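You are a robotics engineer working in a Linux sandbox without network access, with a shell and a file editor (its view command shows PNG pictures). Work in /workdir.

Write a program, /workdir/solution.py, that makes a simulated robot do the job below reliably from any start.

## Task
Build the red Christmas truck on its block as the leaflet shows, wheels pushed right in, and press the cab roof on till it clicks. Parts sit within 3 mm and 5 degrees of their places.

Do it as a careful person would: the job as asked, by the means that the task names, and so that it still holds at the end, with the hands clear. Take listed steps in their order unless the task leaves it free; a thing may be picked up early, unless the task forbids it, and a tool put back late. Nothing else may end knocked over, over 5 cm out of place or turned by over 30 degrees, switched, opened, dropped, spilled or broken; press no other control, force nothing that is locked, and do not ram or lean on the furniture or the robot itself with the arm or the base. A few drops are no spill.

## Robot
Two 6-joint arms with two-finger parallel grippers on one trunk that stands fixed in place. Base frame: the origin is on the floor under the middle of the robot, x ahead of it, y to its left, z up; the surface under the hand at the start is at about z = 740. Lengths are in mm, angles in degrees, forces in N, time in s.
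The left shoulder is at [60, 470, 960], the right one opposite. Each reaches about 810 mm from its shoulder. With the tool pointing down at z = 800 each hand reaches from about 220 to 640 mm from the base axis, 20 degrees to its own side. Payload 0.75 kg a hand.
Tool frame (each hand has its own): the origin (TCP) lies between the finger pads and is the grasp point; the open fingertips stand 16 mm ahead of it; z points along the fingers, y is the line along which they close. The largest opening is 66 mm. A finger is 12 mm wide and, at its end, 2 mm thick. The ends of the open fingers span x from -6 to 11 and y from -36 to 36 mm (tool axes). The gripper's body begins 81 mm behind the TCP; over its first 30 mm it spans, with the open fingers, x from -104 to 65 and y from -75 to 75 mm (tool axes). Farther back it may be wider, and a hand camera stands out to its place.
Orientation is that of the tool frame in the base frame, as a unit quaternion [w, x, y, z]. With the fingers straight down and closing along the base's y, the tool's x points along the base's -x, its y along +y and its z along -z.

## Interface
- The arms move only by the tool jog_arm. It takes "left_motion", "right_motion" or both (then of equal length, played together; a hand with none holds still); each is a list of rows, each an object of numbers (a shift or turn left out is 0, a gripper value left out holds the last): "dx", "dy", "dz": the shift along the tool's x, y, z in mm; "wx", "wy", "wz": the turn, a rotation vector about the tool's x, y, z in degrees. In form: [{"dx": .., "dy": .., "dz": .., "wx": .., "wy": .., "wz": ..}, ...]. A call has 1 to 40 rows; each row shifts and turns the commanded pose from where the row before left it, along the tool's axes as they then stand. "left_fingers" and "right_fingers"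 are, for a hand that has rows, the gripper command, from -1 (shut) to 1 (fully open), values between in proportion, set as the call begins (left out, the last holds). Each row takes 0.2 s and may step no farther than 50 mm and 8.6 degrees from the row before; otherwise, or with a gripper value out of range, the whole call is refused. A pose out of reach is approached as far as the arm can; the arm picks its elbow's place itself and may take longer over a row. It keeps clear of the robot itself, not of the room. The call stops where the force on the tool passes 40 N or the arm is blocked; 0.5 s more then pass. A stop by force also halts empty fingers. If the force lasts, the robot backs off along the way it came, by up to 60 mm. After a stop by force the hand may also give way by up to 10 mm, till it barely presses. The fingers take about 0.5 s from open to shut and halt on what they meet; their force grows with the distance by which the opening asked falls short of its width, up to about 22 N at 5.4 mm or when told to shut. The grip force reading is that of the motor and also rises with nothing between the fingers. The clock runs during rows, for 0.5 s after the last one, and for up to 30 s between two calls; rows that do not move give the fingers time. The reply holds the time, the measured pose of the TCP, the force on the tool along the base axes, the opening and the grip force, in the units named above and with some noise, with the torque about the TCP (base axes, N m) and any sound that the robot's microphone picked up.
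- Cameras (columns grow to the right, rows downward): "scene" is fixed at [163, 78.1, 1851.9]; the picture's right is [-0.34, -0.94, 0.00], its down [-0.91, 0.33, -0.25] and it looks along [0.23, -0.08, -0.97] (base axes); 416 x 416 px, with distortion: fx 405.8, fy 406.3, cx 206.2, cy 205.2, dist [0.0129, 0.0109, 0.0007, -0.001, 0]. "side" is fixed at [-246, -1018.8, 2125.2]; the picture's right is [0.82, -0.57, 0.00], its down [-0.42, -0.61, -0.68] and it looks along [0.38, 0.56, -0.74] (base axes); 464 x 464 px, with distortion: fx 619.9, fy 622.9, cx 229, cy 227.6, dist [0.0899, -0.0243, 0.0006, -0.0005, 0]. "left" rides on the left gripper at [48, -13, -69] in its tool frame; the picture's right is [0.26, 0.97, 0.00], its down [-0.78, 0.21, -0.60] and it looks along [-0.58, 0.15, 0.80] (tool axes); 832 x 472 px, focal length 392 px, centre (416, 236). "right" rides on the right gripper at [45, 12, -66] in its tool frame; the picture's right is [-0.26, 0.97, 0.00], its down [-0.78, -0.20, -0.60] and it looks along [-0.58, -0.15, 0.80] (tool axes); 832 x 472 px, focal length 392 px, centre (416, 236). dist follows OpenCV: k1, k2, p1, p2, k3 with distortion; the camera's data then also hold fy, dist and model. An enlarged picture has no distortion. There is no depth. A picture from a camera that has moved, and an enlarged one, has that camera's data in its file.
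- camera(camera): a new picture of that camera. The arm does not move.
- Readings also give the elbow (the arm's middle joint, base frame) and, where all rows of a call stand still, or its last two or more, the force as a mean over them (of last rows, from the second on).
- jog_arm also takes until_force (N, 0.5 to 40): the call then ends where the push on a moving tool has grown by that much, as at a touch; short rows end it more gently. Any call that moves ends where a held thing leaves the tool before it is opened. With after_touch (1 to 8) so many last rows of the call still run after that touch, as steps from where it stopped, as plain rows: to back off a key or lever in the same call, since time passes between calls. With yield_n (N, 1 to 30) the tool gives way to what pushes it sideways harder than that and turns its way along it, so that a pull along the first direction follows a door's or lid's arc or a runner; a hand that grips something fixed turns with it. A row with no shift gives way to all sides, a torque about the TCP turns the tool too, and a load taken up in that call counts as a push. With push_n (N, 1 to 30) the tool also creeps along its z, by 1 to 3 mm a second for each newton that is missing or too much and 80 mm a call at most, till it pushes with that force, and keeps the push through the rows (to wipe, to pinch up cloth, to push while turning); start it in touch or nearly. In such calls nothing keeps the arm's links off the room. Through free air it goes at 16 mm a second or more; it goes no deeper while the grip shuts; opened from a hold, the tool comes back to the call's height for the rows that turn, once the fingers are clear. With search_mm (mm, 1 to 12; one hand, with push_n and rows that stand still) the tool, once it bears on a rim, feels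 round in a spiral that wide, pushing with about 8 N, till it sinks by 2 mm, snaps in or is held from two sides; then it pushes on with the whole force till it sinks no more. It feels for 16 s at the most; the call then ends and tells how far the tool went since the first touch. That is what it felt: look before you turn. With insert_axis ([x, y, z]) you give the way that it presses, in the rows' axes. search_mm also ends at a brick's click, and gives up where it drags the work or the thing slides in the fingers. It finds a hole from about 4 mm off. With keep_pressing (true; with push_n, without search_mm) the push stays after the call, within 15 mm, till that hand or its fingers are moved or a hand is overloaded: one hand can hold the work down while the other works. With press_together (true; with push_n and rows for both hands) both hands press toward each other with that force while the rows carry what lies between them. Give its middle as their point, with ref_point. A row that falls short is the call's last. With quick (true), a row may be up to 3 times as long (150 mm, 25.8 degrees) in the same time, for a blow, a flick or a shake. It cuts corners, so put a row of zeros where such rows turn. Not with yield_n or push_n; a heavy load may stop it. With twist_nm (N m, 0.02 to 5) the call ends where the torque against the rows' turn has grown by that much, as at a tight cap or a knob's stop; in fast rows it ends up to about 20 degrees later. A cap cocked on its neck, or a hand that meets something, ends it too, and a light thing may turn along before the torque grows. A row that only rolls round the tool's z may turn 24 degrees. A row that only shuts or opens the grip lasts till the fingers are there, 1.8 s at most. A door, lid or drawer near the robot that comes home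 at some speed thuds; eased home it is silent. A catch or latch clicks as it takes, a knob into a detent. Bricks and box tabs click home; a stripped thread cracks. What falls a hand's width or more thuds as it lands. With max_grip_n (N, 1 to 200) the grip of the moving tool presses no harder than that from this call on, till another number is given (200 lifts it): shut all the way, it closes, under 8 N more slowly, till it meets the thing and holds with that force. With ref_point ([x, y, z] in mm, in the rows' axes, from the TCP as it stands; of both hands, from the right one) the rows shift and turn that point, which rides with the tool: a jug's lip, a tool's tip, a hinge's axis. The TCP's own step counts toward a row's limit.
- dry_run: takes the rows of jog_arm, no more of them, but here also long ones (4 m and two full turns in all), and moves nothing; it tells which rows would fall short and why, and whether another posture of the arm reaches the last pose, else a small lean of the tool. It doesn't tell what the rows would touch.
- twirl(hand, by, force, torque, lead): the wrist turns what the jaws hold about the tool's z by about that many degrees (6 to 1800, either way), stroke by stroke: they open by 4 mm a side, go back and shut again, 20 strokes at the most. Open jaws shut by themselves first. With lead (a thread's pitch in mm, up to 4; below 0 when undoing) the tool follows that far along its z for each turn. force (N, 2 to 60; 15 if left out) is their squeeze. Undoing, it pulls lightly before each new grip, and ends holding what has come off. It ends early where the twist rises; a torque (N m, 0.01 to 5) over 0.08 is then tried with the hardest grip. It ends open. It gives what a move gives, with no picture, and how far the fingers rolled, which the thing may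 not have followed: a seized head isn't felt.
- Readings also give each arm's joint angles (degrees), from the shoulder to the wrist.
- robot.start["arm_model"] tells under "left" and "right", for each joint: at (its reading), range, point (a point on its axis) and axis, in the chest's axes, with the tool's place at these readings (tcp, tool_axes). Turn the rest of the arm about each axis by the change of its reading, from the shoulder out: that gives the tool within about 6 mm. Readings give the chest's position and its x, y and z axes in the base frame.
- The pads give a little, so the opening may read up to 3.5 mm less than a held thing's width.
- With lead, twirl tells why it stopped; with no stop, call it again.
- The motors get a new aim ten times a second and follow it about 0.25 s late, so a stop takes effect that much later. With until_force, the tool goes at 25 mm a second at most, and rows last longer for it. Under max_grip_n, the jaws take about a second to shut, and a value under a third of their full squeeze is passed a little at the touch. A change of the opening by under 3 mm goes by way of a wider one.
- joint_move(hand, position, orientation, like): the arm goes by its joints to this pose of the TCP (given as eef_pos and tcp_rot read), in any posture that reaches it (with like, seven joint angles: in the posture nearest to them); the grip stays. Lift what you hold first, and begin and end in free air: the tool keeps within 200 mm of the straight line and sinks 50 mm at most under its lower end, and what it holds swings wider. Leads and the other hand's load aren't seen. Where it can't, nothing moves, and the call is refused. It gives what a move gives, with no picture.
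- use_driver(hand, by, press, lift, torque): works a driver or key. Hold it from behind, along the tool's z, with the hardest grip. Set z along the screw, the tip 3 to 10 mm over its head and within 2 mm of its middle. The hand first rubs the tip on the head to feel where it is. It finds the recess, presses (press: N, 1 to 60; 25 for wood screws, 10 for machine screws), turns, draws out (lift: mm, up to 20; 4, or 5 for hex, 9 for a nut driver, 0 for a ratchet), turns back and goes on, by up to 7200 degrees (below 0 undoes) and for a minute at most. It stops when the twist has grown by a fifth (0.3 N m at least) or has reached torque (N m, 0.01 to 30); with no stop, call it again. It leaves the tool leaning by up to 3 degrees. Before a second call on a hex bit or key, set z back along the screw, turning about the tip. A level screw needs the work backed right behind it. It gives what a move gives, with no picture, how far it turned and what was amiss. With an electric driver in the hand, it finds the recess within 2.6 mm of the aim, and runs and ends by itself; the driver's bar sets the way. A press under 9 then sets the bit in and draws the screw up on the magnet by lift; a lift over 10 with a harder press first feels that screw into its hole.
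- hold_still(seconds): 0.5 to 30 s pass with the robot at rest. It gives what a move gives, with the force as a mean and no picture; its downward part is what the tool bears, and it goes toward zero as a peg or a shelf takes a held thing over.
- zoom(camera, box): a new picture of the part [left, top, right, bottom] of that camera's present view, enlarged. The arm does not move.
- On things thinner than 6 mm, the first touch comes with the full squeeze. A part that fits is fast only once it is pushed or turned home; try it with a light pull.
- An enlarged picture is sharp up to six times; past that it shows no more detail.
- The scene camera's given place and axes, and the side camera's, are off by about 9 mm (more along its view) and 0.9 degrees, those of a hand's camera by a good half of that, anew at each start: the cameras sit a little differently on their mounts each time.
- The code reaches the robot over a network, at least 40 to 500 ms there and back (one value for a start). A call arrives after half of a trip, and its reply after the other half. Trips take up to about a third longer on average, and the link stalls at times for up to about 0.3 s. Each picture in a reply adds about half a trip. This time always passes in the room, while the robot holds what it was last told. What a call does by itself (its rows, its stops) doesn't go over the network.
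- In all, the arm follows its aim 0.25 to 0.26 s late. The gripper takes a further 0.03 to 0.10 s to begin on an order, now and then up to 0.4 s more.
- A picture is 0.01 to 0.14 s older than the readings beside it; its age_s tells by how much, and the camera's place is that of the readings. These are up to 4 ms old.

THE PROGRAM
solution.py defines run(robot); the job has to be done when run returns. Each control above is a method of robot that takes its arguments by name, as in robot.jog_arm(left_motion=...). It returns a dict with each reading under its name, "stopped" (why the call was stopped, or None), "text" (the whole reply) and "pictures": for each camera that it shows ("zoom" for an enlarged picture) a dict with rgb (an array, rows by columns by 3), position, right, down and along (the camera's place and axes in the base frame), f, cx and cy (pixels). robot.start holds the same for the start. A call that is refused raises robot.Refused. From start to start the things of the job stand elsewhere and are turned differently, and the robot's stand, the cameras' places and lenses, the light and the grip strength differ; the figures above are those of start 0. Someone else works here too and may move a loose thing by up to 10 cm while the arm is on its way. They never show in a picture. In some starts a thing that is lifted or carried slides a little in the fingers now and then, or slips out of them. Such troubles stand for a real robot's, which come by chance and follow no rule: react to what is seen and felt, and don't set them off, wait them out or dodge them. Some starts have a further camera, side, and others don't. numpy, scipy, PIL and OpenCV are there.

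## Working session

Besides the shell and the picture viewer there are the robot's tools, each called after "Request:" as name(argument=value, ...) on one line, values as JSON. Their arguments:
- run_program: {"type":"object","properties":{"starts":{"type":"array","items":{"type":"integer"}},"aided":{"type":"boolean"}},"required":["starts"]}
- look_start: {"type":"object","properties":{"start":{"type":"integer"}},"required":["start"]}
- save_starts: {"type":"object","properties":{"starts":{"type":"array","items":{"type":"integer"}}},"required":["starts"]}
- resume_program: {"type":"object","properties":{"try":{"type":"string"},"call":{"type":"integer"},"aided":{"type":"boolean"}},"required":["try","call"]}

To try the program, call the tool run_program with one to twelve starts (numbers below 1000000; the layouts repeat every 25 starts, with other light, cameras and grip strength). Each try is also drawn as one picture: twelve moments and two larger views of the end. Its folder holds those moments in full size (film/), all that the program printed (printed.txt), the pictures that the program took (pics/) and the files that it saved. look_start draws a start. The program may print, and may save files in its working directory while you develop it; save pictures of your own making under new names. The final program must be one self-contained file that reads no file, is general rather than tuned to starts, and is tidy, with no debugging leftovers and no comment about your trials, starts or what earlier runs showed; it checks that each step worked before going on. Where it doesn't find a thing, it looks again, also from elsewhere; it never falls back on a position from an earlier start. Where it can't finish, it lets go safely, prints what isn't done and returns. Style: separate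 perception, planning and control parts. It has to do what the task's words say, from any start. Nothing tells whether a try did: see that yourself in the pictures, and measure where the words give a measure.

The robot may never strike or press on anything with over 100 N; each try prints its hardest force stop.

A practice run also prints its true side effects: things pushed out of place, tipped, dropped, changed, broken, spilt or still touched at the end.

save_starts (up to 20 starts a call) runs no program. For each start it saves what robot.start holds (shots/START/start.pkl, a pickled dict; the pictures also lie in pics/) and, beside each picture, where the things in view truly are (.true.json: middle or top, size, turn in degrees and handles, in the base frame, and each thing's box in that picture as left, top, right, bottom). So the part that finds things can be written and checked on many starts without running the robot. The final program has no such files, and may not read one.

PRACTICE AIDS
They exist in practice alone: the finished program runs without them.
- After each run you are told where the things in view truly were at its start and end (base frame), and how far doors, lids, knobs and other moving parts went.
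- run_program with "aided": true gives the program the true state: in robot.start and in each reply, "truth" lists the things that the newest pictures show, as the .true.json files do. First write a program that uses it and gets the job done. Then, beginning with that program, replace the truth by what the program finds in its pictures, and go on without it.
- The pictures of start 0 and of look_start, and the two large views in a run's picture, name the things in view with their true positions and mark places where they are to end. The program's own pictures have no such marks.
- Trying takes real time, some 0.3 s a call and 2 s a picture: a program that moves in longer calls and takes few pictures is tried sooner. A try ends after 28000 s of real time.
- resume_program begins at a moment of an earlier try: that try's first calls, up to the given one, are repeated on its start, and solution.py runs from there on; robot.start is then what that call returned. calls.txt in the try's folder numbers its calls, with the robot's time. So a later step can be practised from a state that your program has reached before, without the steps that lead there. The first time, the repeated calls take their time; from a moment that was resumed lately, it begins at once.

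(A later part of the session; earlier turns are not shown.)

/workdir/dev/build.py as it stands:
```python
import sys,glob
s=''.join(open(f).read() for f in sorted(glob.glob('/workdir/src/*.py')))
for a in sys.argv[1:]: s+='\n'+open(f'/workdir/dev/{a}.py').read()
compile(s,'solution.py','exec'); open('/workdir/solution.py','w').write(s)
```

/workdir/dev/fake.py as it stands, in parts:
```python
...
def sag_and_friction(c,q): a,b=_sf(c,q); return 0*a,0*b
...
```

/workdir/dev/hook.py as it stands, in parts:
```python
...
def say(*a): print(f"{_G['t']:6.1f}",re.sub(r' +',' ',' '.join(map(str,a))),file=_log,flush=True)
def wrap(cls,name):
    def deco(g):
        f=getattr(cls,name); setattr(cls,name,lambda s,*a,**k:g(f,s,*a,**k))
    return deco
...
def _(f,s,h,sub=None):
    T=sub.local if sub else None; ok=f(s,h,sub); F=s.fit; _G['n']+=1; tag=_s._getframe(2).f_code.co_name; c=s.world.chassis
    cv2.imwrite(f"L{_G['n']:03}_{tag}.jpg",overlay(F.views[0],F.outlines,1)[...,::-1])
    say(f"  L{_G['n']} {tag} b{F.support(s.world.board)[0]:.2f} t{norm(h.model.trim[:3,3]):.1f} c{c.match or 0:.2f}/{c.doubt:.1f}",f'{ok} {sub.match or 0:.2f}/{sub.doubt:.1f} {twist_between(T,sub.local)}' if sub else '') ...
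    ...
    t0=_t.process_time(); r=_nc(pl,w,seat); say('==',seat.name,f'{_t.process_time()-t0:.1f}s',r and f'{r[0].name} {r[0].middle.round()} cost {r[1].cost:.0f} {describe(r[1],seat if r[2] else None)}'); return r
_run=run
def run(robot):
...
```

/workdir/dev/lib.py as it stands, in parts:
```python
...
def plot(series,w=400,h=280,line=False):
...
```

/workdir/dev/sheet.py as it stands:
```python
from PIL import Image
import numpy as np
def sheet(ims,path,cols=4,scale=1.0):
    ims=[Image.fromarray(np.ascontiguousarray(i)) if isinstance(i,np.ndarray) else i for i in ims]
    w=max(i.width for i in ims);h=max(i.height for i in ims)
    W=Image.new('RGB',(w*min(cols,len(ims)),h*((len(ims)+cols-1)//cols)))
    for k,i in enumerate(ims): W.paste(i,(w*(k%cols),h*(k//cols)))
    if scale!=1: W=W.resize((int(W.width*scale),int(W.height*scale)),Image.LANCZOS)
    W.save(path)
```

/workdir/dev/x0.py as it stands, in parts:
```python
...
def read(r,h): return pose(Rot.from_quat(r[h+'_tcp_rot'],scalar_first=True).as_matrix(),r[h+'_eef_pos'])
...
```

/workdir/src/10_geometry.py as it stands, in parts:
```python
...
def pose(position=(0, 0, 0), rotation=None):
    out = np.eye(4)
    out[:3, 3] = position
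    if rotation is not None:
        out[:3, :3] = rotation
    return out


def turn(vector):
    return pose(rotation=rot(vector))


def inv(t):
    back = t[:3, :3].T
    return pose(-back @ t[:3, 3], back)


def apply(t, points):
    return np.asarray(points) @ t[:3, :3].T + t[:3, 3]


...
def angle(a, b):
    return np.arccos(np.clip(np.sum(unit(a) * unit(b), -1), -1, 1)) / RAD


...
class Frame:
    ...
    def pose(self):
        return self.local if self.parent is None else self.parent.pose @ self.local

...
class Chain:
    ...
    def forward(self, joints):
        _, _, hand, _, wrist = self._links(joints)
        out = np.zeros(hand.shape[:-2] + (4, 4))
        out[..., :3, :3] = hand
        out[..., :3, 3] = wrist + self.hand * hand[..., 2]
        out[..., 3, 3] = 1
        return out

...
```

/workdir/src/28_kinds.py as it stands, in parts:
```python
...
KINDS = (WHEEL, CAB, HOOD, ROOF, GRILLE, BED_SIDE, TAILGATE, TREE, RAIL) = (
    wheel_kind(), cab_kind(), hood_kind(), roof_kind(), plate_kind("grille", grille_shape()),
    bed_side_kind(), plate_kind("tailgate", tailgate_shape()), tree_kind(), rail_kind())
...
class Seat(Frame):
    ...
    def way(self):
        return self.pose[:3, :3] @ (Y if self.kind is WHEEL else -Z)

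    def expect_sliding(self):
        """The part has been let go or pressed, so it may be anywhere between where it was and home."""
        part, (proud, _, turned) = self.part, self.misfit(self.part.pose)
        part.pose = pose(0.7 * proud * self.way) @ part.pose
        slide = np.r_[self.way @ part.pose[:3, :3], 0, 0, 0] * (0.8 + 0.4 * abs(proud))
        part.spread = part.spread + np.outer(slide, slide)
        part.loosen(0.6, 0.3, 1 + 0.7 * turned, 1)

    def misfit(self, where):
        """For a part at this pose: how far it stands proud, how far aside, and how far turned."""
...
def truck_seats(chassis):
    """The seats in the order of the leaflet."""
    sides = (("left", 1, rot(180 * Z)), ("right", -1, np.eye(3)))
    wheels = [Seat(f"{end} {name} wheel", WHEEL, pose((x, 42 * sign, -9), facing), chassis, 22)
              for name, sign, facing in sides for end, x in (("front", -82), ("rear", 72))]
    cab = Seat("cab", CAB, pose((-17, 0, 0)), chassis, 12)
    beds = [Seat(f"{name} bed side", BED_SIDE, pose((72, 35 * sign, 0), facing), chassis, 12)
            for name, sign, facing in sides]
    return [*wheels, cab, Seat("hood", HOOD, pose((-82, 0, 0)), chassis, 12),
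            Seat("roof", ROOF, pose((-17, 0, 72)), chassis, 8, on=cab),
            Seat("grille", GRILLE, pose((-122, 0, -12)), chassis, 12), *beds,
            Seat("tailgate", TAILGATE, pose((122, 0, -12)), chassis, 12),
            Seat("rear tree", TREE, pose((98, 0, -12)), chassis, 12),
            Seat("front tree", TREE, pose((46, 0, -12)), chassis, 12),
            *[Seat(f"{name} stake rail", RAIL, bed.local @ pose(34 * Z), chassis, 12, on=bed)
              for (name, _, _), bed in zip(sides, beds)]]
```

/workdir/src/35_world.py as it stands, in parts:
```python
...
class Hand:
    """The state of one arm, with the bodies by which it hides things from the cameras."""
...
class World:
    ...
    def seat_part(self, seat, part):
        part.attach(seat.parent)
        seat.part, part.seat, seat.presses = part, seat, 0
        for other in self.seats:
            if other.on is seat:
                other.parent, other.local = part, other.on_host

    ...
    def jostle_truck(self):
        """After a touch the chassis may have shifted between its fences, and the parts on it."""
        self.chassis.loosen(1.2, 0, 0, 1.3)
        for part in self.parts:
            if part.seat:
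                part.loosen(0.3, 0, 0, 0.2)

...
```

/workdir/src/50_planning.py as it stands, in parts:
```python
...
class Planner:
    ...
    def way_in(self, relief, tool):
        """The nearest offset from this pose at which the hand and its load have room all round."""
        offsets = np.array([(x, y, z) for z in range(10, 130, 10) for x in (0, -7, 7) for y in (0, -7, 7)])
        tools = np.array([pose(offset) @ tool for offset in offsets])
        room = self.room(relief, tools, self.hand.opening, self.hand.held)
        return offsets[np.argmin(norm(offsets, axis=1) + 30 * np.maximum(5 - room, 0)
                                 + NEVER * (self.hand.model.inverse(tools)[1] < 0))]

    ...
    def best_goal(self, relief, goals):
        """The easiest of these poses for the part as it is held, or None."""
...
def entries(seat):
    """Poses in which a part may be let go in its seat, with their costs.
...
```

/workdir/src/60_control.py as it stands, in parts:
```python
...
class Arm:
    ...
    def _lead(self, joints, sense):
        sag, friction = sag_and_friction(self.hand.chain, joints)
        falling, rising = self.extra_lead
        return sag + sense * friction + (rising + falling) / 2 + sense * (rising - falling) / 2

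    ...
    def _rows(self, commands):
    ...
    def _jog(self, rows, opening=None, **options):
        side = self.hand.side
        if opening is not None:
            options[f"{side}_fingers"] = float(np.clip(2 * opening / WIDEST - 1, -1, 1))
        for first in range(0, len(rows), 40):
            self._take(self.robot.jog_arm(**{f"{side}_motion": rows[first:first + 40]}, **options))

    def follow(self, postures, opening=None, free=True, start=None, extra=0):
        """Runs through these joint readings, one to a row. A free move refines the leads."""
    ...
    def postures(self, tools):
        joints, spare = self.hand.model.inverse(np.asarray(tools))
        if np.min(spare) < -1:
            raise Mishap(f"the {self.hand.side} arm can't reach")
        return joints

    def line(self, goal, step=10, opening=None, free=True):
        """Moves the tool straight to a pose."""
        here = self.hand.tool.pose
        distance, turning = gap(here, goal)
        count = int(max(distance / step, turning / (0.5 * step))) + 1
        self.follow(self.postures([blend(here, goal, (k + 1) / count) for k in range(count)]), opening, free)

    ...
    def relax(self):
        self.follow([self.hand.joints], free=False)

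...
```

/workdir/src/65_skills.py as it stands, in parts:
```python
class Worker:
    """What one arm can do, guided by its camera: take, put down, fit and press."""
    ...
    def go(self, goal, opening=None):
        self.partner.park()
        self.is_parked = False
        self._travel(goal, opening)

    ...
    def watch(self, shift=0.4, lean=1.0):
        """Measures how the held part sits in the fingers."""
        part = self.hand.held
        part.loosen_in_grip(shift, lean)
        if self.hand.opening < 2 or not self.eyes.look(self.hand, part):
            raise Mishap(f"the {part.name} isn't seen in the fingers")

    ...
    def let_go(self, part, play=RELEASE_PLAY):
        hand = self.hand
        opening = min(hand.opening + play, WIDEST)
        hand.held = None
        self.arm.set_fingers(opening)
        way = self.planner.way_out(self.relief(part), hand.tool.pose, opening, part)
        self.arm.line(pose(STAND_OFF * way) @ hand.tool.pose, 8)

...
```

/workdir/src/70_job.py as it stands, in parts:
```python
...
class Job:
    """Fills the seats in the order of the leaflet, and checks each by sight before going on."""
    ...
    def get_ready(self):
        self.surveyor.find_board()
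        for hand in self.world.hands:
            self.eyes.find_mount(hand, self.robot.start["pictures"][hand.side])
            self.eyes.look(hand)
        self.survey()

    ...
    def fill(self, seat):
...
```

```bash
cd /workdir && awk '$1>355 && $1<432' runs/019_start1/log.txt | cut -c1-130; grep -n "grille" runs/019_start10/log.txt | head -12 | cut -c1-140; grep -A3 OFF runs/019_start10/log.txt | head -12 | cut -c1-220; grep "misfit fit" runs/019_start10/log.txt | grep -v "\. 0\. 0\.\]" | awk '{$1=$2=$3="";printf "%s;",$0}'
```

```text
 355.4  L58 pick b0.76 t0.2 c0.00/1.1 True 0.82/0.6 [-0. -0.2 0.3 -0.1 -0.1 -0.1]
 360.8  grip 49.7 [ 0.6 -0.5 0.6]
 363.1  L59 watch b0.79 t0.5 c0.00/1.1 True 0.79/0.5 [-0.2 -1.2 0.1 -0.4 0.1 0.5]
 363.1  misfit fit hood [0. 0. 0.]
 367.9  L60 watch b0.80 t0.4 c0.00/1.1 True 0.81/0.5 [-0. 0. -0. 0. 0. 0.]
 373.2  creep True [-0.5 -0.6 3.3]
 373.2  L61 watch b0.80 t0.3 c0.00/1.1 True 0.81/0.5 [ 0. 0. -0. -0. 0. 0.]
 380.9  land [ 0.3 -0.6 -0.1 0.4 -0.7 -0.1]
 382.8  creep False [ 0.5 -1.4 13.1]
 382.8  L62 watch b0.80 t0.3 c0.00/2.8 True 0.81/0.5 [ 0. 0. -0. 0. 0. -0.]
 382.8  misfit fit hood [11.8 3.3 0.7]
 384.5  L63 watch b0.81 t0.3 c0.00/2.8 True 0.81/0.5 [-0. -0. -0. 0. -0. 0.]
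 390.0  creep True [ 0.6 -1.2 3.9]
 390.0  L64 watch b0.80 t0.1 c0.00/2.8 True 0.81/0.5 [-0. -0. -0. -0. 0. 0.]
 397.9  land [-0.6 1.6 -2. -0.5 1.6 -1.8]
 399.7  creep False [ 0.8 0.5 12.3]
 399.7  L65 watch b0.80 t0.2 c0.00/3.8 True 0.81/0.5 [ 0. 0. -0. 0. 0. -0.]
 399.7  misfit fit hood [11. 1.2 0.3]
 401.5  L66 watch b0.81 t0.1 c0.00/3.8 True 0.81/0.5 [-0. -0. 0. 0. -0. -0.]
 407.0  creep True [ 0.8 -0. 0.3]
 407.0  L67 watch b0.80 t0.1 c0.00/3.8 True 0.80/0.5 [-0. 0. -0. -0. 0. 0.]
 411.0  land [-0.4 0.1 0.7 -0.4 0.1 0.8]
 412.8  creep False [ 1. -2. 13.1]
 412.8  L68 watch b0.81 t0.3 c0.00/4.6 True 0.81/0.5 [-0. 0. -0. 0. -0. -0.]
 412.8  misfit fit hood [11.8 4.2 0.7]
 414.6  L69 watch b0.80 t0.2 c0.00/4.6 True 0.81/0.5 [-0. -0. 0. 0. 0. -0.]
 420.1  creep True [ 0.7 -1.1 2.2]
 420.1  L70 watch b0.82 t0.1 c0.00/4.6 True 0.81/0.5 [-0. 0. -0. -0. 0. 0.]
 425.9  land [ 0.3 0.3 -1.9 0.2 0.4 -1.7]
 427.8  creep False [ 0.7 -0.8 13.1]
 427.8  L71 watch b0.81 t0.1 c0.00/5.3 True 0.81/0.5 [ 0. -0. -0. 0. -0. 0.]
 427.8  misfit fit hood [11.8 2.6 0.3]
 429.7  L72 watch b0.81 t0.2 c0.00/5.3 True 0.81/0.5 [-0. 0. 0. -0. -0. -0.]
175: 593.8 == grille 0.2s grille [-25. 245. 23.] cost 11 l w46 tilt40 gaze10 skew0 spare18 at[ 0. 0. 38.] short7/0
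180: 619.7  misfit fit grille [7. 0. 0.]
187: 639.4  misfit fit grille [11.7 1.1 0.2]
194: 660.8  misfit fit grille [4.9 0.6 0.4]
197: 673.8  misfit check grille [2.1 0.2 0.3]
198: 673.8 PRESS grille
203: 693.9  misfit check grille [2.9 0.5 0.6]
204: 693.9 PRESS grille
208: 708.5  misfit check grille [2. 0.4 1.4]
209: 708.5 PRESS grille
214: 727.0  misfit check grille [2.7 0.6 0.6]
215: 727.0 MISHAP the grille doesn't sit right
 512.8  OFF 8.015954922710485 [ 45.8 62.2 28.5 2.4 87.6 133.1] [ 45.8 61.1 29. 2.3 87.2 133.1] [-1.0, -0.9, -0.1]
 515.7  L73 watch b0.81 t0.3 c0.82/0.4 True 0.72/0.5 [ 0. -0. 0. 0.2 -0. 0. ]
 521.7  creep True [-0.1 0.1 -5.5]
 521.7  L74 watch b0.81 t0.3 c0.81/0.4 True 0.73/0.5 [-0. 0. 0. -0. 0. 0.]
--
 746.8  OFF 74.04255914851998 [ 83.1 51.8 95. -83.9 67.1 -36.3] [ 83. 40.6 96.4 -80.3 67.7 -46.3] [0.2, 1.1, 3.6]
 749.5  TEXT ["right hand out of reach, approached as far as the arm can: row 4 (row 4: the arm would meet the robot's body; short by 10.0 mm and 0.0 degrees)"]
 749.5  OFF 75.36274467982808 [ 83.1 51.8 95. -83.9 67.1 -36.3] [ 83.1 40.6 96.3 -80.2 68. -46.6] [-0.6, 0.5, 3.5]
 749.5 MISHAP the right arm fell short of its goal
 750.9 == grille 0.3s grille [-122. -5. 48.] cost 18 r w46 tilt50 gaze16 skew0 spare35 at[ 0. 0. 38.] short7/0
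 756.9  L107 view b0.81 t0.3 c0.70/0.4 True 0.70/0.4 [ 0. -0. 0. 0. 0. 0.]
--
   front left wheel [0.2 0.4 0.3];   rear left wheel [0.5 1. 1.6];   front right wheel [0.5 0.3 0.2];   rear right wheel [3. 2.4 0.7];   cab [0.4 0.3 0.3];   hood [10.9 0.8 0.1];   hood [11.1 0.8 0.4];   hood [12. 2.7 0.5];   hood [1.3 0.5 0.2];   roof [8.6 2.1 0.4];   roof [7.5 0.7 0.7];   roof [8.6 2.5 0.6];   roof [1. 1. 0.2];   grille [11.7 1.1 0.2];   grille [4.9 0.6 0.4];
```

```bash
cd /workdir && ls runs/019_start1 | grep -v "^L" ; sed -n '30,33p' runs/019_start1/calls.txt | cut -c1-300; du -sh runs; df -h . | tail -1
```

```text
calls.txt
film
film.png
log.txt
pics
printed.txt
solution.py
30 59.8 s camera
31 61.6 s jog_arm
32 62.9 s jog_arm
33 64.0 s jog_arm
960M	runs
/dev/vda        252G  2.5G   79G   4% /
```

```bash
cd /workdir && python - <<'E'
s=open('dev/hook.py').read()
a=s.index('_run=run')
s=s[:a]+'''import pickle as _pk
REC=[]; _G['calls']=0
class _Rob:
    def __init__(s,r): s._r=r; s.start=r.start; s.Refused=r.Refused
    def __getattr__(s,n):
        f=getattr(s._r,n)
        def g(**k):
            _G['calls']+=1; return f(**k)
        return g
@wrap(Arm,'_rows')
def _(f,s,c): _G['cmd']=np.array(c); return f(s,c)
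@wrap(Arm,'_jog')
def _(f,s,rows,*a,**k):
    q0=s.hand.joints
    try: f(s,rows,*a,**k)
    finally: REC.append(dict(k='jog',side=s.hand.side,t=_G['t'],q0=q0,cmd=_G.pop('cmd',None),want=s.wanted,q=s.hand.joints,F=s.reply[s.hand.side+'_contact_force'],T=s.hand.tool.pose,tag=[x.name for x in _tb.extract_stack() if x.name not in('_','<lambda>')][-6:]))
@wrap(Eyes,'look')
def _(f,s,h,sub=None):
    ok=f(s,h,sub); REC.append(dict(k='look',side=h.side,t=_G['t'],q=h.joints,T=h.tool.pose,n=_G['n'])); return ok
def _names():
    d={n:v for n,v in globals().items() if isinstance(v,type) and v.__module__==__name__}
    for i,k in enumerate(KINDS): d[f'K{i}']=k; d[f'S{i}']=k.shape
    d['robot']=_G.get('robot'); return d
def save_state(job,path):
    ids={id(v):n for n,v in _names().items() if v is not None}
    class P(_pk.Pickler):
        def persistent_id(s,o): return ids.get(id(o))
    job.eyes.fit=None; P(open(path,'wb')).dump(job)
def load_state(path):
    d=_names()
    class U(_pk.Unpickler):
        def persistent_load(s,n): return d[n]
    return U(open(path,'rb')).load()
@wrap(Job,'move_something')
def _(f,s,seat):
    save_state(s,f"ck{_G['calls']}.pkl"); say('CK',_G['calls']); _pk.dump(REC,open('rec.pkl','wb')); return f(s,seat)
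_run=run
def run(robot):
    robot=_G['robot']=_Rob(robot)
    try:
        if 'RESUME' in globals():
            job=load_state(RESUME); job.get_ready=lambda:0; _G['calls']=int(RESUME.split('ck')[-1][:-4]); del job.get_ready; Job.get_ready=lambda s:0; job.build()
        else: _run(robot)
    except BaseException: say('CRASH',_tb.format_exc()); print('CRASH',_tb.format_exc()[-500:])
    finally:
        import resource; say('END cpu',round(_t.process_time()),'MB',resource.getrusage(0).ru_maxrss//1000); _pk.dump(REC,open('rec.pkl','wb'))
'''
s=s.replace("tag=_s._getframe(2).f_code.co_name; c=","tag=[x.name for x in _tb.extract_stack() if x.name not in('_','<lambda>')][-1]; c=")
open('dev/hook.py','w').write(s)
s=open('src/28_kinds.py').read()
s=s.replace('pose((-122, 0, -12)), chassis, 12)','pose((-122, 0, -10)), chassis, 10)').replace('pose((122, 0, -12)), chassis, 12)','pose((122, 0, -10)), chassis, 10)')
open('src/28_kinds.py','w').write(s)
s=open('dev/build.py').read()
s=s.replace("s+='\\n'+open(f'/workdir/dev/{a}.py').read()","s+='\\n'+(f'RESUME=\"/workdir/runs/{a}\"\\n' if a.endswith('.pkl') else open(f'/workdir/dev/{a}.py').read())")
open('dev/build.py','w').write(s)
E
cat > dev/ins1.py <<'E'
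# insertion experiment
def fit(self,seat):
    hand, arm, world, part = self.hand, self.arm, self.world, self.hand.held
    relief = self.relief(); entry = self.planner.best_goal(relief, entries(seat)); inside = seat.depth - seat.misfit(entry)[0]; entry = inv(seat.pose) @ entry
    def tool_at(depth, aside=(0, 0)): return pose((depth - inside) * seat.way + (*aside,0)) @ seat.pose @ entry @ inv(part.local)
    def err(): return apply(hand.tool.pose,part.local[:3,3])-apply(tool_at(0),part.local[:3,3])
    over = pose(self.planner.way_in(relief, tool_at(-3))); self.go(over @ tool_at(-3)); rg=np.random.default_rng(1)
    for k in range(12):
        self.watch(); arm.line(tool_at(-14)); a=rg.uniform(0,7); aside=1.0*np.array([np.cos(a),np.sin(a)])*(k<6)
        arm.line(tool_at(-6,aside),3); arm.follow(arm.postures([tool_at(d,aside) for d in(-4,-2,0,1)]),free=False,start=arm.wanted); e0=err(); t0=_G['t']; out=[]
        if k%2==0:
            try: arm._jog([{'dx':0.}]*2,push_n=5,search_mm=4,insert_axis=(seat.way@hand.tool.pose[:3,:3]).tolist())
            except Mishap: pass
            arm.aim_is_known=False; out.append(err())
        else:
            for amp in (.5,1,1.5,2):
                if err()[2]<-2.2: break
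                q=arm.postures(tool_at(3,aside)); sense=np.sign(q-arm.postures(tool_at(0,aside)))*(0,1,.5,0,0,0); c=q+arm._lead(q,sense)
                ph=np.arange(10)
                cmds=[c+amp*np.array([.2*np.sin(i*.63),0,0,.3*np.sin(i*1.57+.8),(-1)**i,.7*np.sin(i*1.26)]) for i in ph]+[c]
                arm._jog(list(arm._rows(cmds))); out.append(err())
        say('TRY',seat.name,hand.side,'AC'[k%2],aside,e0,'->',*out,f"{_G['t']-t0:.0f}s",arm.reply[hand.side+'_contact_force'])
        world.jostle_truck(); self.watch(.8,2); say('   seen',err()); ok=err()[2]<-2.2
        if ok and k>=5: break
        arm.line(tool_at(-20),5)
        if world.chassis.doubt>1:
            self.go(tool_at(-90)@turn(-15*Y)); self.watch(); self.go(over @ tool_at(-3))
    arm.line(tool_at(inside+1),3,free=False); arm.relax(); world.seat_part(seat, part); self.let_go(part); world.jostle_truck(); seat.expect_sliding()
Worker.fit=fit
def build(s):
    s.get_ready(); s.STEPS_PER_SEAT=4
    for i in (4,5,7): s.fill(s.world.seats[i])
Job.build=build
E
python dev/build.py hook truthsurvey ins1 && python dev/fake.py 1 | tail -5
```

```text
  11.4 == cab 0.1s cab [ -45. -240. 40.] cost 0 r w56 tilt0 gaze36 skew0 spare25 at[ 0. 0. 55.] short0/0
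 106.4 == hood 0.1s hood [-131. 253. 19.] cost 2 l w50 tilt20 gaze18 skew0 spare20 at[-28. 0. 19.] short0/0
 211.9 == grille 0.2s grille [-25. 245. 24.] cost 10 l w46 tilt50 gaze17 skew0 spare20 at[ 0. 0. 38.] short4/0
 298.3 END cpu 3 MB 163
```

Request:
run_program(starts=[1,12], aided=true)

```text
start 1: the program ran to its end; ended at 415 s after 194 calls; force stops 0; side effects: none; picture: runs/020_start1/film.png
truly, at the start (base frame, mm): truck wheel middle [312.0, 100.0, 771.0], turned 89.0 degrees; truck wheel middle [427.0, 83.0, 771.0], turned 114.0 degrees; bed side middle [546.0, 68.0, 766.0], turned -58.0 degrees; stake rail middle [525.0, 145.0, 775.0], turned 0.0 degrees; little fir tree middle [642.0, 243.0, 790.0], turned 95.0 degrees; truck wheel middle [290.0, -174.0, 771.0], turned 0.0 degrees; truck wheel middle [397.0, -195.0, 771.0], turned 116.0 degrees; bed side middle [500.0, -180.0, 766.0], turned 0.0 degrees; stake rail middle [597.0, -372.0, 762.0], turned 167.0 degrees; little fir tree middle [469.0, -296.0, 799.0], turned -169.0 degrees; truck hood middle [294.0, 203.0, 768.0], turned -164.0 degrees; truck cab middle [380.0, -290.0, 789.0], turned 0.0 degrees; radiator grille middle [400.0, 195.0, 773.0], turned 0.0 degrees; tailgate middle [470.0, 210.0, 773.0], turned 0.0 degrees; cab roof middle [290.0, -335.0, 756.0], turned -91.0 degrees; truck chassis middle [422.0, -50.0, 781.0], turned 0.0 degrees
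truly, at the end (base frame, mm): truck wheel middle [312.0, 100.0, 771.0], turned 89.0 degrees; truck wheel middle [428.0, 83.0, 771.0], turned 114.0 degrees; bed side middle [546.0, 68.0, 766.0], turned -58.0 degrees; stake rail middle [525.0, 145.0, 775.0], turned 0.0 degrees; little fir tree middle [642.0, 243.0, 790.0], turned 95.0 degrees; truck wheel middle [290.0, -174.0, 771.0], turned 0.0 degrees; truck wheel middle [398.0, -195.0, 771.0], turned 116.0 degrees; bed side middle [500.0, -180.0, 766.0], turned 0.0 degrees; stake rail middle [597.0, -372.0, 762.0], turned 167.0 degrees; little fir tree middle [469.0, -296.0, 799.0], turned -169.0 degrees; truck hood middle [343.0, -51.0, 804.0], turned 0.0 degrees; truck cab middle [408.0, -51.0, 825.0], turned 0.0 degrees; radiator grille middle [292.0, 37.0, 771.0], turned 0.0 degrees; tailgate middle [470.0, 210.0, 773.0], turned 0.0 degrees; cab roof middle [290.0, -335.0, 756.0], turned -91.0 degrees; red napkin middle [376.0, 425.0, 756.0], its own corners [[355.0, 524.0, 741.0], [283.0, 417.0, 745.0], [344.0, 330.0, 769.0], [477.0, 463.0, 741.0]], 35% lying open
At the grille: the left arm fell short of its goal.
Then the left arm fell short of its goal.
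CRASH ", line 2217, in next_carry
    t0=_t.process_time(); r=_nc(pl,w,seat); say('==',seat.name,f'{_t.process_time()-t0:.1f}s',r and f'{r[0].name} {r[0].middle.round()} cost {r[1].cost:.0f} {describe(r[1],seat if r[2] else None)}'); return r
                            ~~~^^^^^^^^^^^
  File "solution.py", line 1644, in next_carry
    cost, wanted = min(options, key=lambda option: option[0])[:2]
                   ~~~^^^^^^^^^^^^^^^^^^^^^^^^^^^^^^^^^^^^^^^
ValueError: min() iterable argument is empty

start 12: the program ran to its end; ended at 442 s after 198 calls; force stops 0; side effects: none; picture: runs/020_start12/film.png
truly, at the start (base frame, mm): truck wheel middle [268.0, 175.0, 771.0], turned -15.0 degrees; truck wheel middle [431.0, 178.0, 771.0], turned 20.0 degrees; bed side middle [521.0, 166.0, 766.0], turned -124.0 degrees; stake rail middle [606.0, 100.0, 762.0], turned -91.0 degrees; little fir tree middle [520.0, 346.0, 799.0], turned -83.0 degrees; truck wheel middle [238.0, -70.0, 762.0], turned -82.0 degrees; truck wheel middle [370.0, -74.0, 771.0], turned 0.0 degrees; bed side middle [474.0, -70.0, 766.0], turned 137.0 degrees; stake rail middle [578.0, -70.0, 771.0], turned 99.0 degrees; little fir tree middle [556.0, -247.0, 799.0], turned -10.0 degrees; truck hood middle [318.0, 302.0, 768.0], turned -44.0 degrees; truck cab middle [431.0, -233.0, 789.0], turned -55.0 degrees; radiator grille middle [400.0, 295.0, 773.0], turned 0.0 degrees; tailgate middle [470.0, 310.0, 773.0], turned 0.0 degrees; cab roof middle [290.0, -190.0, 756.0], turned 0.0 degrees; truck chassis middle [422.0, 50.0, 781.0], turned 0.0 degrees
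truly, at the end (base frame, mm): truck wheel middle [268.0, 175.0, 771.0], turned -15.0 degrees; truck wheel middle [431.0, 178.0, 771.0], turned 20.0 degrees; bed side middle [522.0, 166.0, 766.0], turned -124.0 degrees; stake rail middle [606.0, 100.0, 762.0], turned -91.0 degrees; little fir tree middle [520.0, 346.0, 799.0], turned -83.0 degrees; truck wheel middle [238.0, -70.0, 762.0], turned -82.0 degrees; truck wheel middle [370.0, -74.0, 771.0], turned 0.0 degrees; bed side middle [475.0, -70.0, 766.0], turned 137.0 degrees; stake rail middle [578.0, -70.0, 771.0], turned 99.0 degrees; little fir tree middle [556.0, -247.0, 799.0], turned -10.0 degrees; truck hood middle [343.0, 53.0, 804.0], turned -2.0 degrees; truck cab middle [408.0, 51.0, 825.0], turned -2.0 degrees; radiator grille middle [303.0, 54.0, 797.0], turned -3.0 degrees; tailgate middle [470.0, 310.0, 773.0], turned 0.0 degrees; cab roof middle [290.0, -190.0, 756.0], turned 0.0 degrees; truck chassis middle [422.0, 50.0, 781.0], turned -2.0 degrees
```

```bash
cd /workdir && for d in runs/020_*; do grep -E "TRY|TEXT|MISHAP|OFF|CRASH" $d/log.txt | cut -c8-210 | sed 's/\. / /g'; echo; done
```

```text
 TEXT ['the right tool went since the first touch: [-0.1, 4.6, 0.7]']
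TRY cab right A [-0.9 -0.4] [-0.7 -0.5 -0.2] -> [ 0.7 5.5 -10.5] 19s [9.9, 9.7, 7.3]
TRY cab right C [0.9 0.4] [1.1 0.2 0.5] -> [1.6 0.7 0.4] [2.7 2.2 0.2] [3.4 4 0.1] [ 0.3 0.6 -4.9] 11s [-1.0, -1.0, -1.2]
 TEXT ['the right tool went since the first touch: [-0.4, -1.0, -11.9]', 'stopped in row 2 (right hand): it sank and bears again, or is held from two sides; the commanded pose is now the measured one']
MISHAP the right arm was stopped: stopped in row 2 (right hand): it sank and bears again, or is held from two sides; the commanded pose is now the measured one
TRY cab right A [0.5 0.8] [0.7 0.6 0.3] -> [ 1 1 -11.8] 6s [8.9, 9.8, 4.5]
TRY cab right C [0.9 0.3] [2 1.8 0.5] -> [2.3 2.5 0.4] [2.9 3.7 0.2] [3.5 4.2 0.4] [ 0 1.5 -5.9] 11s [0.9, 2.2, -1.3]
 TEXT ['the right tool went since the first touch: [-1.3, -2.4, -12.3]', 'stopped in row 2 (right hand): it sank and bears again, or is held from two sides; the commanded pose is now the measured one']
MISHAP the right arm was stopped: stopped in row 2 (right hand): it sank and bears again, or is held from two sides; the commanded pose is now the measured one
TRY cab right A [-0.6 0.8] [0.4 0.9 0.3] -> [ -0.3 1.2 -11.8] 5s [0.6, 0.5, 2.6]
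TRY cab right C [-1 0.2] [-0.8 0.4 -0.3] -> [-0.9 -0.9 -5.8] 3s [3.7, 4.9, 0.5]
 TEXT ['the left tool went since the first touch: [-1.1, -0.8, -0.1]']
TRY hood left A [-0.9 -0.4] [-2.2 -0.3 -0.2] -> [-2.2 -4.1 -0.3] 18s [2.8, -10.2, 8.4]
TRY hood left C [0.9 0.4] [ 0.5 0.7 -1.3] -> [ 0.3 1.7 -5.4] 3s [-6.4, 14.8, -0.3]
 OFF 7.716068483261578 [-62.7 66.4 16.7 -7.5 96.1 119.2] [-62.7 67.4 16.3 -7.4 96.3 119.3] [9.6, -18.1, -0.7]
 TEXT ['the left tool went since the first touch: [-2.2, 4.6, -11.7]', 'stopped in row 2 (left hand): it sank and bears again, or is held from two sides; the commanded pose is now the measured one']
MISHAP the left arm was stopped: stopped in row 2 (left hand): it sank and bears again, or is held from two sides; the commanded pose is now the measured one
TRY hood left A [0.5 0.8] [ 0.2 0.3 -0.3] -> [ -0.9 2.9 -11.7] 8s [5.5, -12.6, 4.2]
TRY hood left C [0.9 0.3] [ 0.9 0.6 -0.3] -> [ 1.5 -1.1 -0.3] [ 1.4 -1.8 -0.3] [ 0.1 -0.1 -5.1] 9s [-2.0, 2.7, 1.5]
 TEXT ['the left tool went since the first touch: [-1.2, 4.9, 0.0]']
TRY hood left A [-0.6 0.8] [-0.1 0.3 -0.6] -> [ -0.5 2.7 -11.5] 18s [-3.5, 8.6, 8.7]
TRY hood left C [-1 0.2] [-1.5 0.1 -0.2] -> [-0.3 -2.2 -0.5] [-0.2 -2 -0.6] [-0.3 -2.6 -0.5] [-0.3 -3.8 -0.3] 11s [1.1, -4.1, 6.8]
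 TEXT ['the left tool went since the first touch: [-2.1, 4.4, -11.5]', 'stopped in row 2 (left hand): it sank and bears again, or is held from two sides; the commanded pose is now the measured one']
MISHAP the left arm was stopped: stopped in row 2 (left hand): it sank and bears again, or is held from two sides; the commanded pose is now the measured one
TRY hood left A [ 0 -0.] [-0 0.1 -0.4] -> [ -1 2.8 -11.3] 11s [4.5, -11.4, 2.5]
 TEXT ["left hand out of reach, approached as far as the arm can: row 12 (row 12: the arm would meet the robot's body; short by 7.0 mm and 0.0 degrees)"]
 OFF 10.726831365224085 [-63.2 32 119.5 85.7 40.2 42 ] [-63.3 29.9 119.8 84.3 40.1 44.1] [0.1, -0.4, 2.9]
 TEXT ["left hand out of reach, approached as far as the arm can: row 16 (row 16: the arm would meet the robot's body; short by 6.0 mm and 0.0 degrees)"]
 OFF 7.3573328603178165 [-82.4 58.1 61.3 53.2 63.5 72.9] [-82.4 57.5 61 53 64.4 73.4] [-1.3, -0.2, 5.5]
 OFF 7.331827213299224 [-82.4 58.1 61.3 53.2 63.5 72.9] [-82.4 57.5 61.1 53.1 64.3 73.4] [-0.2, -1.3, 2.6]
MISHAP the left arm fell short of its goal
 TEXT ["left hand out of reach, approached as far as the arm can: row 9 (row 9: the arm would meet the robot's body; short by 24.0 mm and 0.0 degrees)"]
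 OFF 35.23556329917526 [-81.2 48.2 88.2 60.3 53.9 57.7] [-81.2 43.6 88.3 58 56.2 62 ] [-0.2, -0.8, 3.5]
 TEXT ["left hand out of reach, approached as far as the arm can: row 1 (row 1: the arm would meet the robot's body; short by 4.0 mm and 0.0 degrees)"]
 OFF 35.10513247933194 [-81.2 48.2 88.2 60.3 53.9 57.7] [-81.1 43.6 88.2 58.1 56 61.5] [-0.6, 4.9, 3.0]
MISHAP the left arm fell short of its goal
CRASH Traceback (most recent call last):

 TEXT ['the right tool went since the first touch: [-1.2, 4.0, 0.9]']
TRY cab right A [-0.9 -0.4] [-0.6 -0.5 -1.7] -> [ 0.4 7.1 -10.2] 19s [-2.6, -4.0, 1.7]
TRY cab right C [0.9 0.4] [2.5 0.7 0.3] -> [3 1.9 0.3] [2.8 2.1 0.3] [3.4 1.4 0.3] [ 0.7 1.3 -7.4] 12s [6.2, 8.9, -1.8]
 TEXT ['the right tool went since the first touch: [-0.3, -0.8, -11.0]', 'stopped in row 2 (right hand): it sank and bears again, or is held from two sides; the commanded pose is now the measured one']
MISHAP the right arm was stopped: stopped in row 2 (right hand): it sank and bears again, or is held from two sides; the commanded pose is now the measured one
TRY cab right A [0.5 0.8] [ 0.6 1.2 -0.3] -> [ 0.7 1.6 -11.3] 6s [9.5, 12.0, 4.7]
TRY cab right C [0.9 0.3] [1.2 0.8 1 ] -> [ 0.1 0.6 -5.5] 3s [-9.9, -12.4, -2.1]
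 TEXT ['the right tool went since the first touch: [-2.9, -1.9, -0.1]']
TRY cab right A [-0.6 0.8] [-0 0.5 -0.9] -> [ -1.8 2.8 -11.5] 19s [-0.4, -6.6, 6.9]
TRY cab right C [-1 0.2] [-0.5 1.2 0 ] -> [ 0.3 0.2 -4.5] 3s [-5.1, -6.6, -1.1]
 OFF 8.427102349374012 [ 51.6 53.9 47.8 15.1 58.4 -47 ] [ 51.8 53.1 48 15.3 58.1 -47.1] [8.6, 10.0, 0.6]
 TEXT ['the left tool went since the first touch: [2.9, 1.5, -12.2]', 'stopped in row 2 (left hand): it sank and bears again, or is held from two sides; the commanded pose is now the measured one']
MISHAP the left arm was stopped: stopped in row 2 (left hand): it sank and bears again, or is held from two sides; the commanded pose is now the measured one
TRY hood left A [-0.9 -0.4] [-1.2 -0.5 -0.1] -> [ 1.7 -0.1 -12.8] 10s [3.1, -3.8, 1.9]
TRY hood left C [0.9 0.4] [1.6 0.7 0.2] -> [ 0.8 0.6 -3.2] 3s [-0.1, 0.1, 2.0]
 TEXT ['the left tool went since the first touch: [0.6, 1.8, -0.1]']
TRY hood left A [0.5 0.8] [ 0.7 1 -0.7] -> [ 0.7 0.7 -12.8] 19s [-15.5, 17.4, 11.1]
TRY hood left C [0.9 0.3] [ 0.4 0.5 -1.1] -> [ 0.1 1 -5.7] 3s [-0.7, 1.5, 0.9]
 TEXT ['the left tool went since the first touch: [0.4, 0.1, -0.2]']
TRY hood left A [-0.6 0.8] [-0.3 1.7 0 ] -> [ 0.6 -0.7 -12.6] 18s [4.5, -7.0, 8.5]
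TRY hood left C [-1 0.2] [-0.1 0.8 -0.6] -> [ 0 1 -5.2] 3s [1.9, -0.2, 1.0]
 TEXT ["left hand out of reach, approached as far as the arm can: row 2 (row 2: the arm would meet the robot's body; short by 0.0 mm and 0.0 degrees)", 'the left tool went since the first touch: [-0.3, 1
TRY grille left A [-0.9 -0.4] [-0.1 -1.6 0.9] -> [-0 -1.9 0.1] 18s [2.6, -3.0, 7.7]
TRY grille left C [0.9 0.4] [ 1.1 -0 -0.2] -> [ 1.1 -0.1 -3.7] 3s [0.1, 4.2, 2.4]
 TEXT ["left hand out of reach, approached as far as the arm can: row 2 (row 2: the arm would meet the robot's body; short by 0.0 mm and 0.0 degrees)", 'the left tool went since the first touch: [0.4, 0.
TRY grille left A [0.5 0.8] [ 0.4 -0.3 0.9] -> [ 0.9 -0.1 -4.7] 9s [-0.8, 4.3, 2.2]
TRY grille left C [0.9 0.3] [ 0.6 0.1 -1.1] -> [ 0.7 0.8 -4.7] 3s [-1.1, 4.0, 2.0]
 TEXT ["left hand out of reach, approached as far as the arm can: row 2 (row 2: the arm would meet the robot's body; short by 0.0 mm and 0.0 degrees)", 'the left tool went since the first touch: [0.4, -1
TRY grille left A [-0.6 0.8] [0 1.9 1.6] -> [ 0.2 0.7 -4.6] 9s [-0.3, 0.8, 4.9]
TRY grille left C [-1 0.2] [0.4 0.3 0.8] -> [ 0.6 1.1 -3.8] 3s [0.9, 0.6, 2.0]
 TEXT ["left hand out of reach, approached as far as the arm can: row 1 (row 1: the arm would meet the robot's body; short by 4.0 mm and 0.0 degrees)"]
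```

```bash
cd /workdir && cat > dev/a1.py <<'E'
exec(open('/workdir/dev/lib.py').read())
rows=[]
for d in sys.argv[1:]:
    R=pickle.load(open(f'/workdir/runs/{d}/rec.pkl','rb')); S=pickle.load(open(f"/workdir/shots/{int(d.split('start')[1])%25}/start.pkl",'rb')); ims=[]
    D={}
    for side in('left','right'):
        c=Hand(side,S).chain; A=[]
        for r in R:
            if r['k']=='jog' and r['side']==side and r['cmd'] is not None and r['tag'][-1]=='follow' and r['tag'][-2] in('line','travel'):
                sag,fr=sag_and_friction(c,r['want']); s=np.sign(r['cmd'][-2]-r['cmd'][-1]); A.append((r['cmd'][-2]-r['q'],sag,fr,s,r['want']-r['q'],r['q']))
        D[side]=np.array(A); print(d,side,len(A),'miss sd',D[side][:,4].std(0))
    for j in range(6):
        ims.append(plot([(A[m,1,j] if j in(1,2,4) else A[m,5,j],A[m,0,j]) for A in D.values() for m in(A[:,3,j]>0,A[:,3,j]<0) for m in [m&(abs(A[:,0,j])<3)&(abs(A[:,4]).max(1)<1.5)] if m.any()],260,230))
    rows.append(np.hstack(ims))
cv2.imwrite('/tmp/a.png',np.vstack(rows)[...,::-1])
E
python dev/a1.py 020_start1 020_start12
```

```text
020_start1 left 53 miss sd [0.07 0.95 0.44 0.48 0.55 0.84]
020_start1 right 28 miss sd [0.06 0.2  0.29 0.13 0.24 0.18]
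020_start12 left 52 miss sd [0.09 0.18 0.21 0.23 0.26 0.27]
020_start12 right 29 miss sd [0.07 0.3  0.3  0.2  0.24 0.19]
```

View /tmp/a.png

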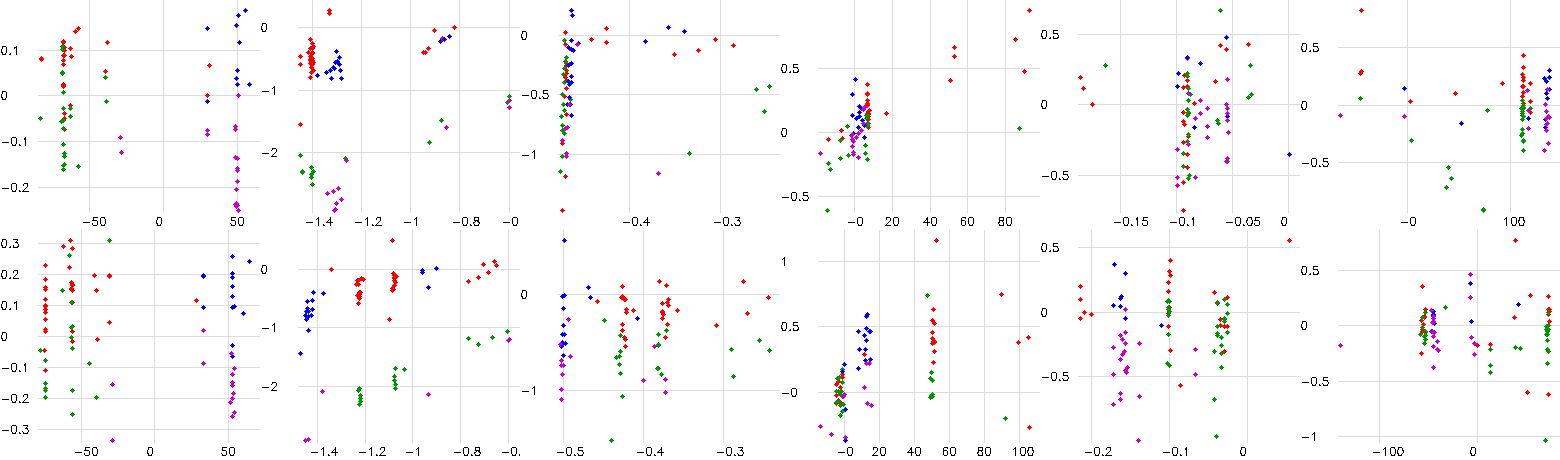

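```bash
cd /workdir && cat > dev/a2.py <<'E'
exec(open('/workdir/dev/lib.py').read())
R=pickle.load(open(f'/workdir/runs/020_start1/rec.pkl','rb')); S=pickle.load(open(f"/workdir/shots/1/start.pkl",'rb')); C={s:Hand(s,S).chain for s in('left','right')}
n=0
for a,r in zip(R,R[1:]):
    if r['k']=='jog' and r['tag'][-1]=='fit' and r['cmd'] is not None:
        sag,fr=sag_and_friction(C[r['side']],r['q'])
        if a['tag'][-1]!='fit': q0=a['q']; T0=a['T']; print(r['side'],'tilt',round(angle(T0[:3,2],-Z)),'pre',a['cmd'][-1]-sag-a['q'])
        print('   lead',r['cmd'][-1]-sag-r['q'],'moved',r['q']-q0,(r['T']-T0)[:3,3].round(1))
D=np.array([np.r_[r['q']-a['q'],(r['T']-a['T'])[:3,3]] for a,r in zip(R,R[1:]) if r['k']=='look' and a['k']=='jog' and a['side']==r['side']]); print('look-jog sd',D.std(0),abs(D).max(0))
E
python dev/a2.py | sed 's/  */ /g'
```

```text
right tilt 3 pre [ 0.04 0.2 -0. -0.01 -0.1 -0.01]
 lead [ 0.05 0.86 0.25 -0. -0.26 -0. ] moved [-0. 0.05 -0.06 -0.01 -0.1 -0. ] [ 0.4 0.4 -0.1]
 lead [0.02 0.79 0.34 0.02 0.07 0.14] moved [ 0.02 0.11 -0.15 -0.02 -0.42 -0.14] [ 1.2 1.6 -0.2]
 lead [ 0. 0.85 0.15 -0.08 0.65 0.23] moved [ 0.04 0.05 0.03 0.08 -1.01 -0.24] [ 1.6 2.9 -0.5]
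 lead [-0.05 0.49 -0.12 -0.02 0.24 0.24] moved [ 0.09 0.41 0.31 0.02 -0.6 -0.25] [-0.8 0.5 -5.4]
right tilt 6 pre [-0.14 0.17 0.01 0.15 0.12 -0.13]
 lead [-0.1 0.9 0.24 0.01 -0.02 0.28] moved [-0.04 0.05 -0.06 0.14 -0.1 -0.41] [ 0.3 0.5 -0.1]
 lead [-0.09 0.84 0.3 -0.11 0.22 0.35] moved [-0.05 0.11 -0.12 0.26 -0.34 -0.48] [ 0.8 1.4 -0.3]
 lead [-0.03 0.92 0.16 -0.22 0.53 0.13] moved [-0.11 0.04 0.03 0.37 -0.64 -0.26] [ 1.3 1.6 -0.2]
 lead [-0.09 0.54 -0.33 -0.25 0.48 -0.07] moved [-0.05 0.41 0.51 0.4 -0.59 -0.06] [-1.4 -0.4 -6.4]
right tilt 9 pre [-0.07 0.03 0.12 0.14 -0.14 -0.01]
 lead [ 0.02 0.5 -0.26 0.1 0.38 0.21] moved [-0.09 0.3 0.56 0.06 -0.72 -0.26] [ 0. -1.2 -5.5]
left tilt 10 pre [ 0.06 0.28 0.16 0.18 -0.02 0.12]
 lead [ 0.04 0.65 0.12 0.17 -0.11 0.26] moved [ 0.02 0.33 0.16 0. -0.23 -0.13] [-0.1 0.8 -4.1]
left tilt 9 pre [-0.11 0.52 -0.03 0.21 -0.02 -0.1 ]
 lead [ 0.04 1.09 0.2 -0.2 0.15 0.33] moved [-0.15 0.11 -0.1 0.4 -0.37 -0.42] [ 0.3 -1.6 -0.3]
 lead [ 0.02 1.23 -0.06 -0.08 0.59 0.41] moved [-0.13 -0.02 0.16 0.27 -0.8 -0.5 ] [ 0.3 -2.2 -0.3]
 lead [ 0.12 0.6 0.25 -0.18 0.07 0.43] moved [-0.24 0.61 -0.15 0.37 -0.29 -0.52] [-1. -0.9 -5. ]
left tilt 11 pre [ 0.07 0.38 0.13 -0.12 -0.07 -0. ]
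 lead [ 0.04 0.99 0.24 -0.12 0.28 0. ] moved [ 0.04 0.05 0.01 0.02 -0.68 -0.02] [ 1. -1.9 -0.4]
 lead [-0.02 0.95 0.33 -0.01 0.18 0.13] moved [ 0.09 0.1 -0.08 -0.09 -0.58 -0.14] [ 1.2 -1.8 -0.4]
 lead [ 0.05 0.89 0.43 -0.13 0.18 0.13] moved [ 0.02 0.15 -0.18 0.02 -0.58 -0.14] [ 1. -2.3 -0.4]
 lead [ 0.15 0.9 0.4 -0.31 0.48 0.42] moved [-0.08 0.15 -0.16 0.2 -0.88 -0.44] [ 0.9 -3.5 -0.3]
look-jog sd [0.06 0.19 0.36 0.08 0.17 0.11 0.7 1.09 0.42] [0.17 0.97 1.93 0.22 0.89 0.24 3.44 1.94 1.84]
```

```bash
cd /workdir && cat > dev/a2.py <<'E'
exec(open('/workdir/dev/lib.py').read())
for st in (1,12):
  R=pickle.load(open(f'/workdir/runs/020_start{st}/rec.pkl','rb')); S=pickle.load(open(f"/workdir/shots/{st}/start.pkl",'rb')); C={s:Hand(s,S).chain for s in('left','right')}
  for side in C:
    D=np.array([np.r_[(C[side].forward(r['q'])-C[side].forward(a['q']))[:3,3],(r['T']-a['T'])[:3,3]] for a,r in zip(R,R[1:]) if r['k']=='look' and a['k']=='jog' and a['side']==r['side']==side and a['tag'][-1]=='follow']); print(st,side,len(D),np.median(D,0),np.median(abs(D-np.median(D,0)),0))
  print(S['left_eef_pos'],S['left_tcp_rot'],{k:v for k,v in S['pictures']['left'].items() if k!='rgb'})
E
python dev/a2.py | sed 's/  */ /g'
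```

```text
1 left 23 [-0.08 -1.53 0.09 -0.1 -1.46 0.01] [0.16 0.17 0.11 0.19 0.29 0.19]
1 right 12 [ 0.31 0.49 -0.03 0.34 0.58 -0.01] [0.06 0.2 0.08 0.36 0.2 0.13]
[382.4, 165.7, 978.4] [-0.005, 0.002, 1.0, 0.006] {'position': array([ 335.4, 151.7, 1048. ]), 'right': array([-0.25, 0.97, 0.01]), 'down': array([0.78, 0.19, 0.59]), 'along': array([ 0.57, 0.16, -0.81]), 'f': 391.9, 'cx': 416.0, 'cy': 236.0, 'age_s': 0.107}
12 left 22 [-0.46 -0.14 -0.15 -0.53 -0.1 -0.06] [0.45 0.15 0.23 0.37 0.12 0.19]
12 right 12 [-0.03 -0.98 0.01 0.16 -0.6 -0.02] [0.16 0.22 0.14 0.28 0.41 0.14]
[381.6, 240.5, 1041.5] [-0.006, 0.001, 1.0, 0.005] {'position': array([ 334. , 227.1, 1111.1]), 'right': array([-0.25, 0.97, 0.01]), 'down': array([0.78, 0.2 , 0.59]), 'along': array([ 0.57, 0.16, -0.81]), 'f': 391.9, 'cx': 416.0, 'cy': 236.0, 'age_s': 0.045}
```

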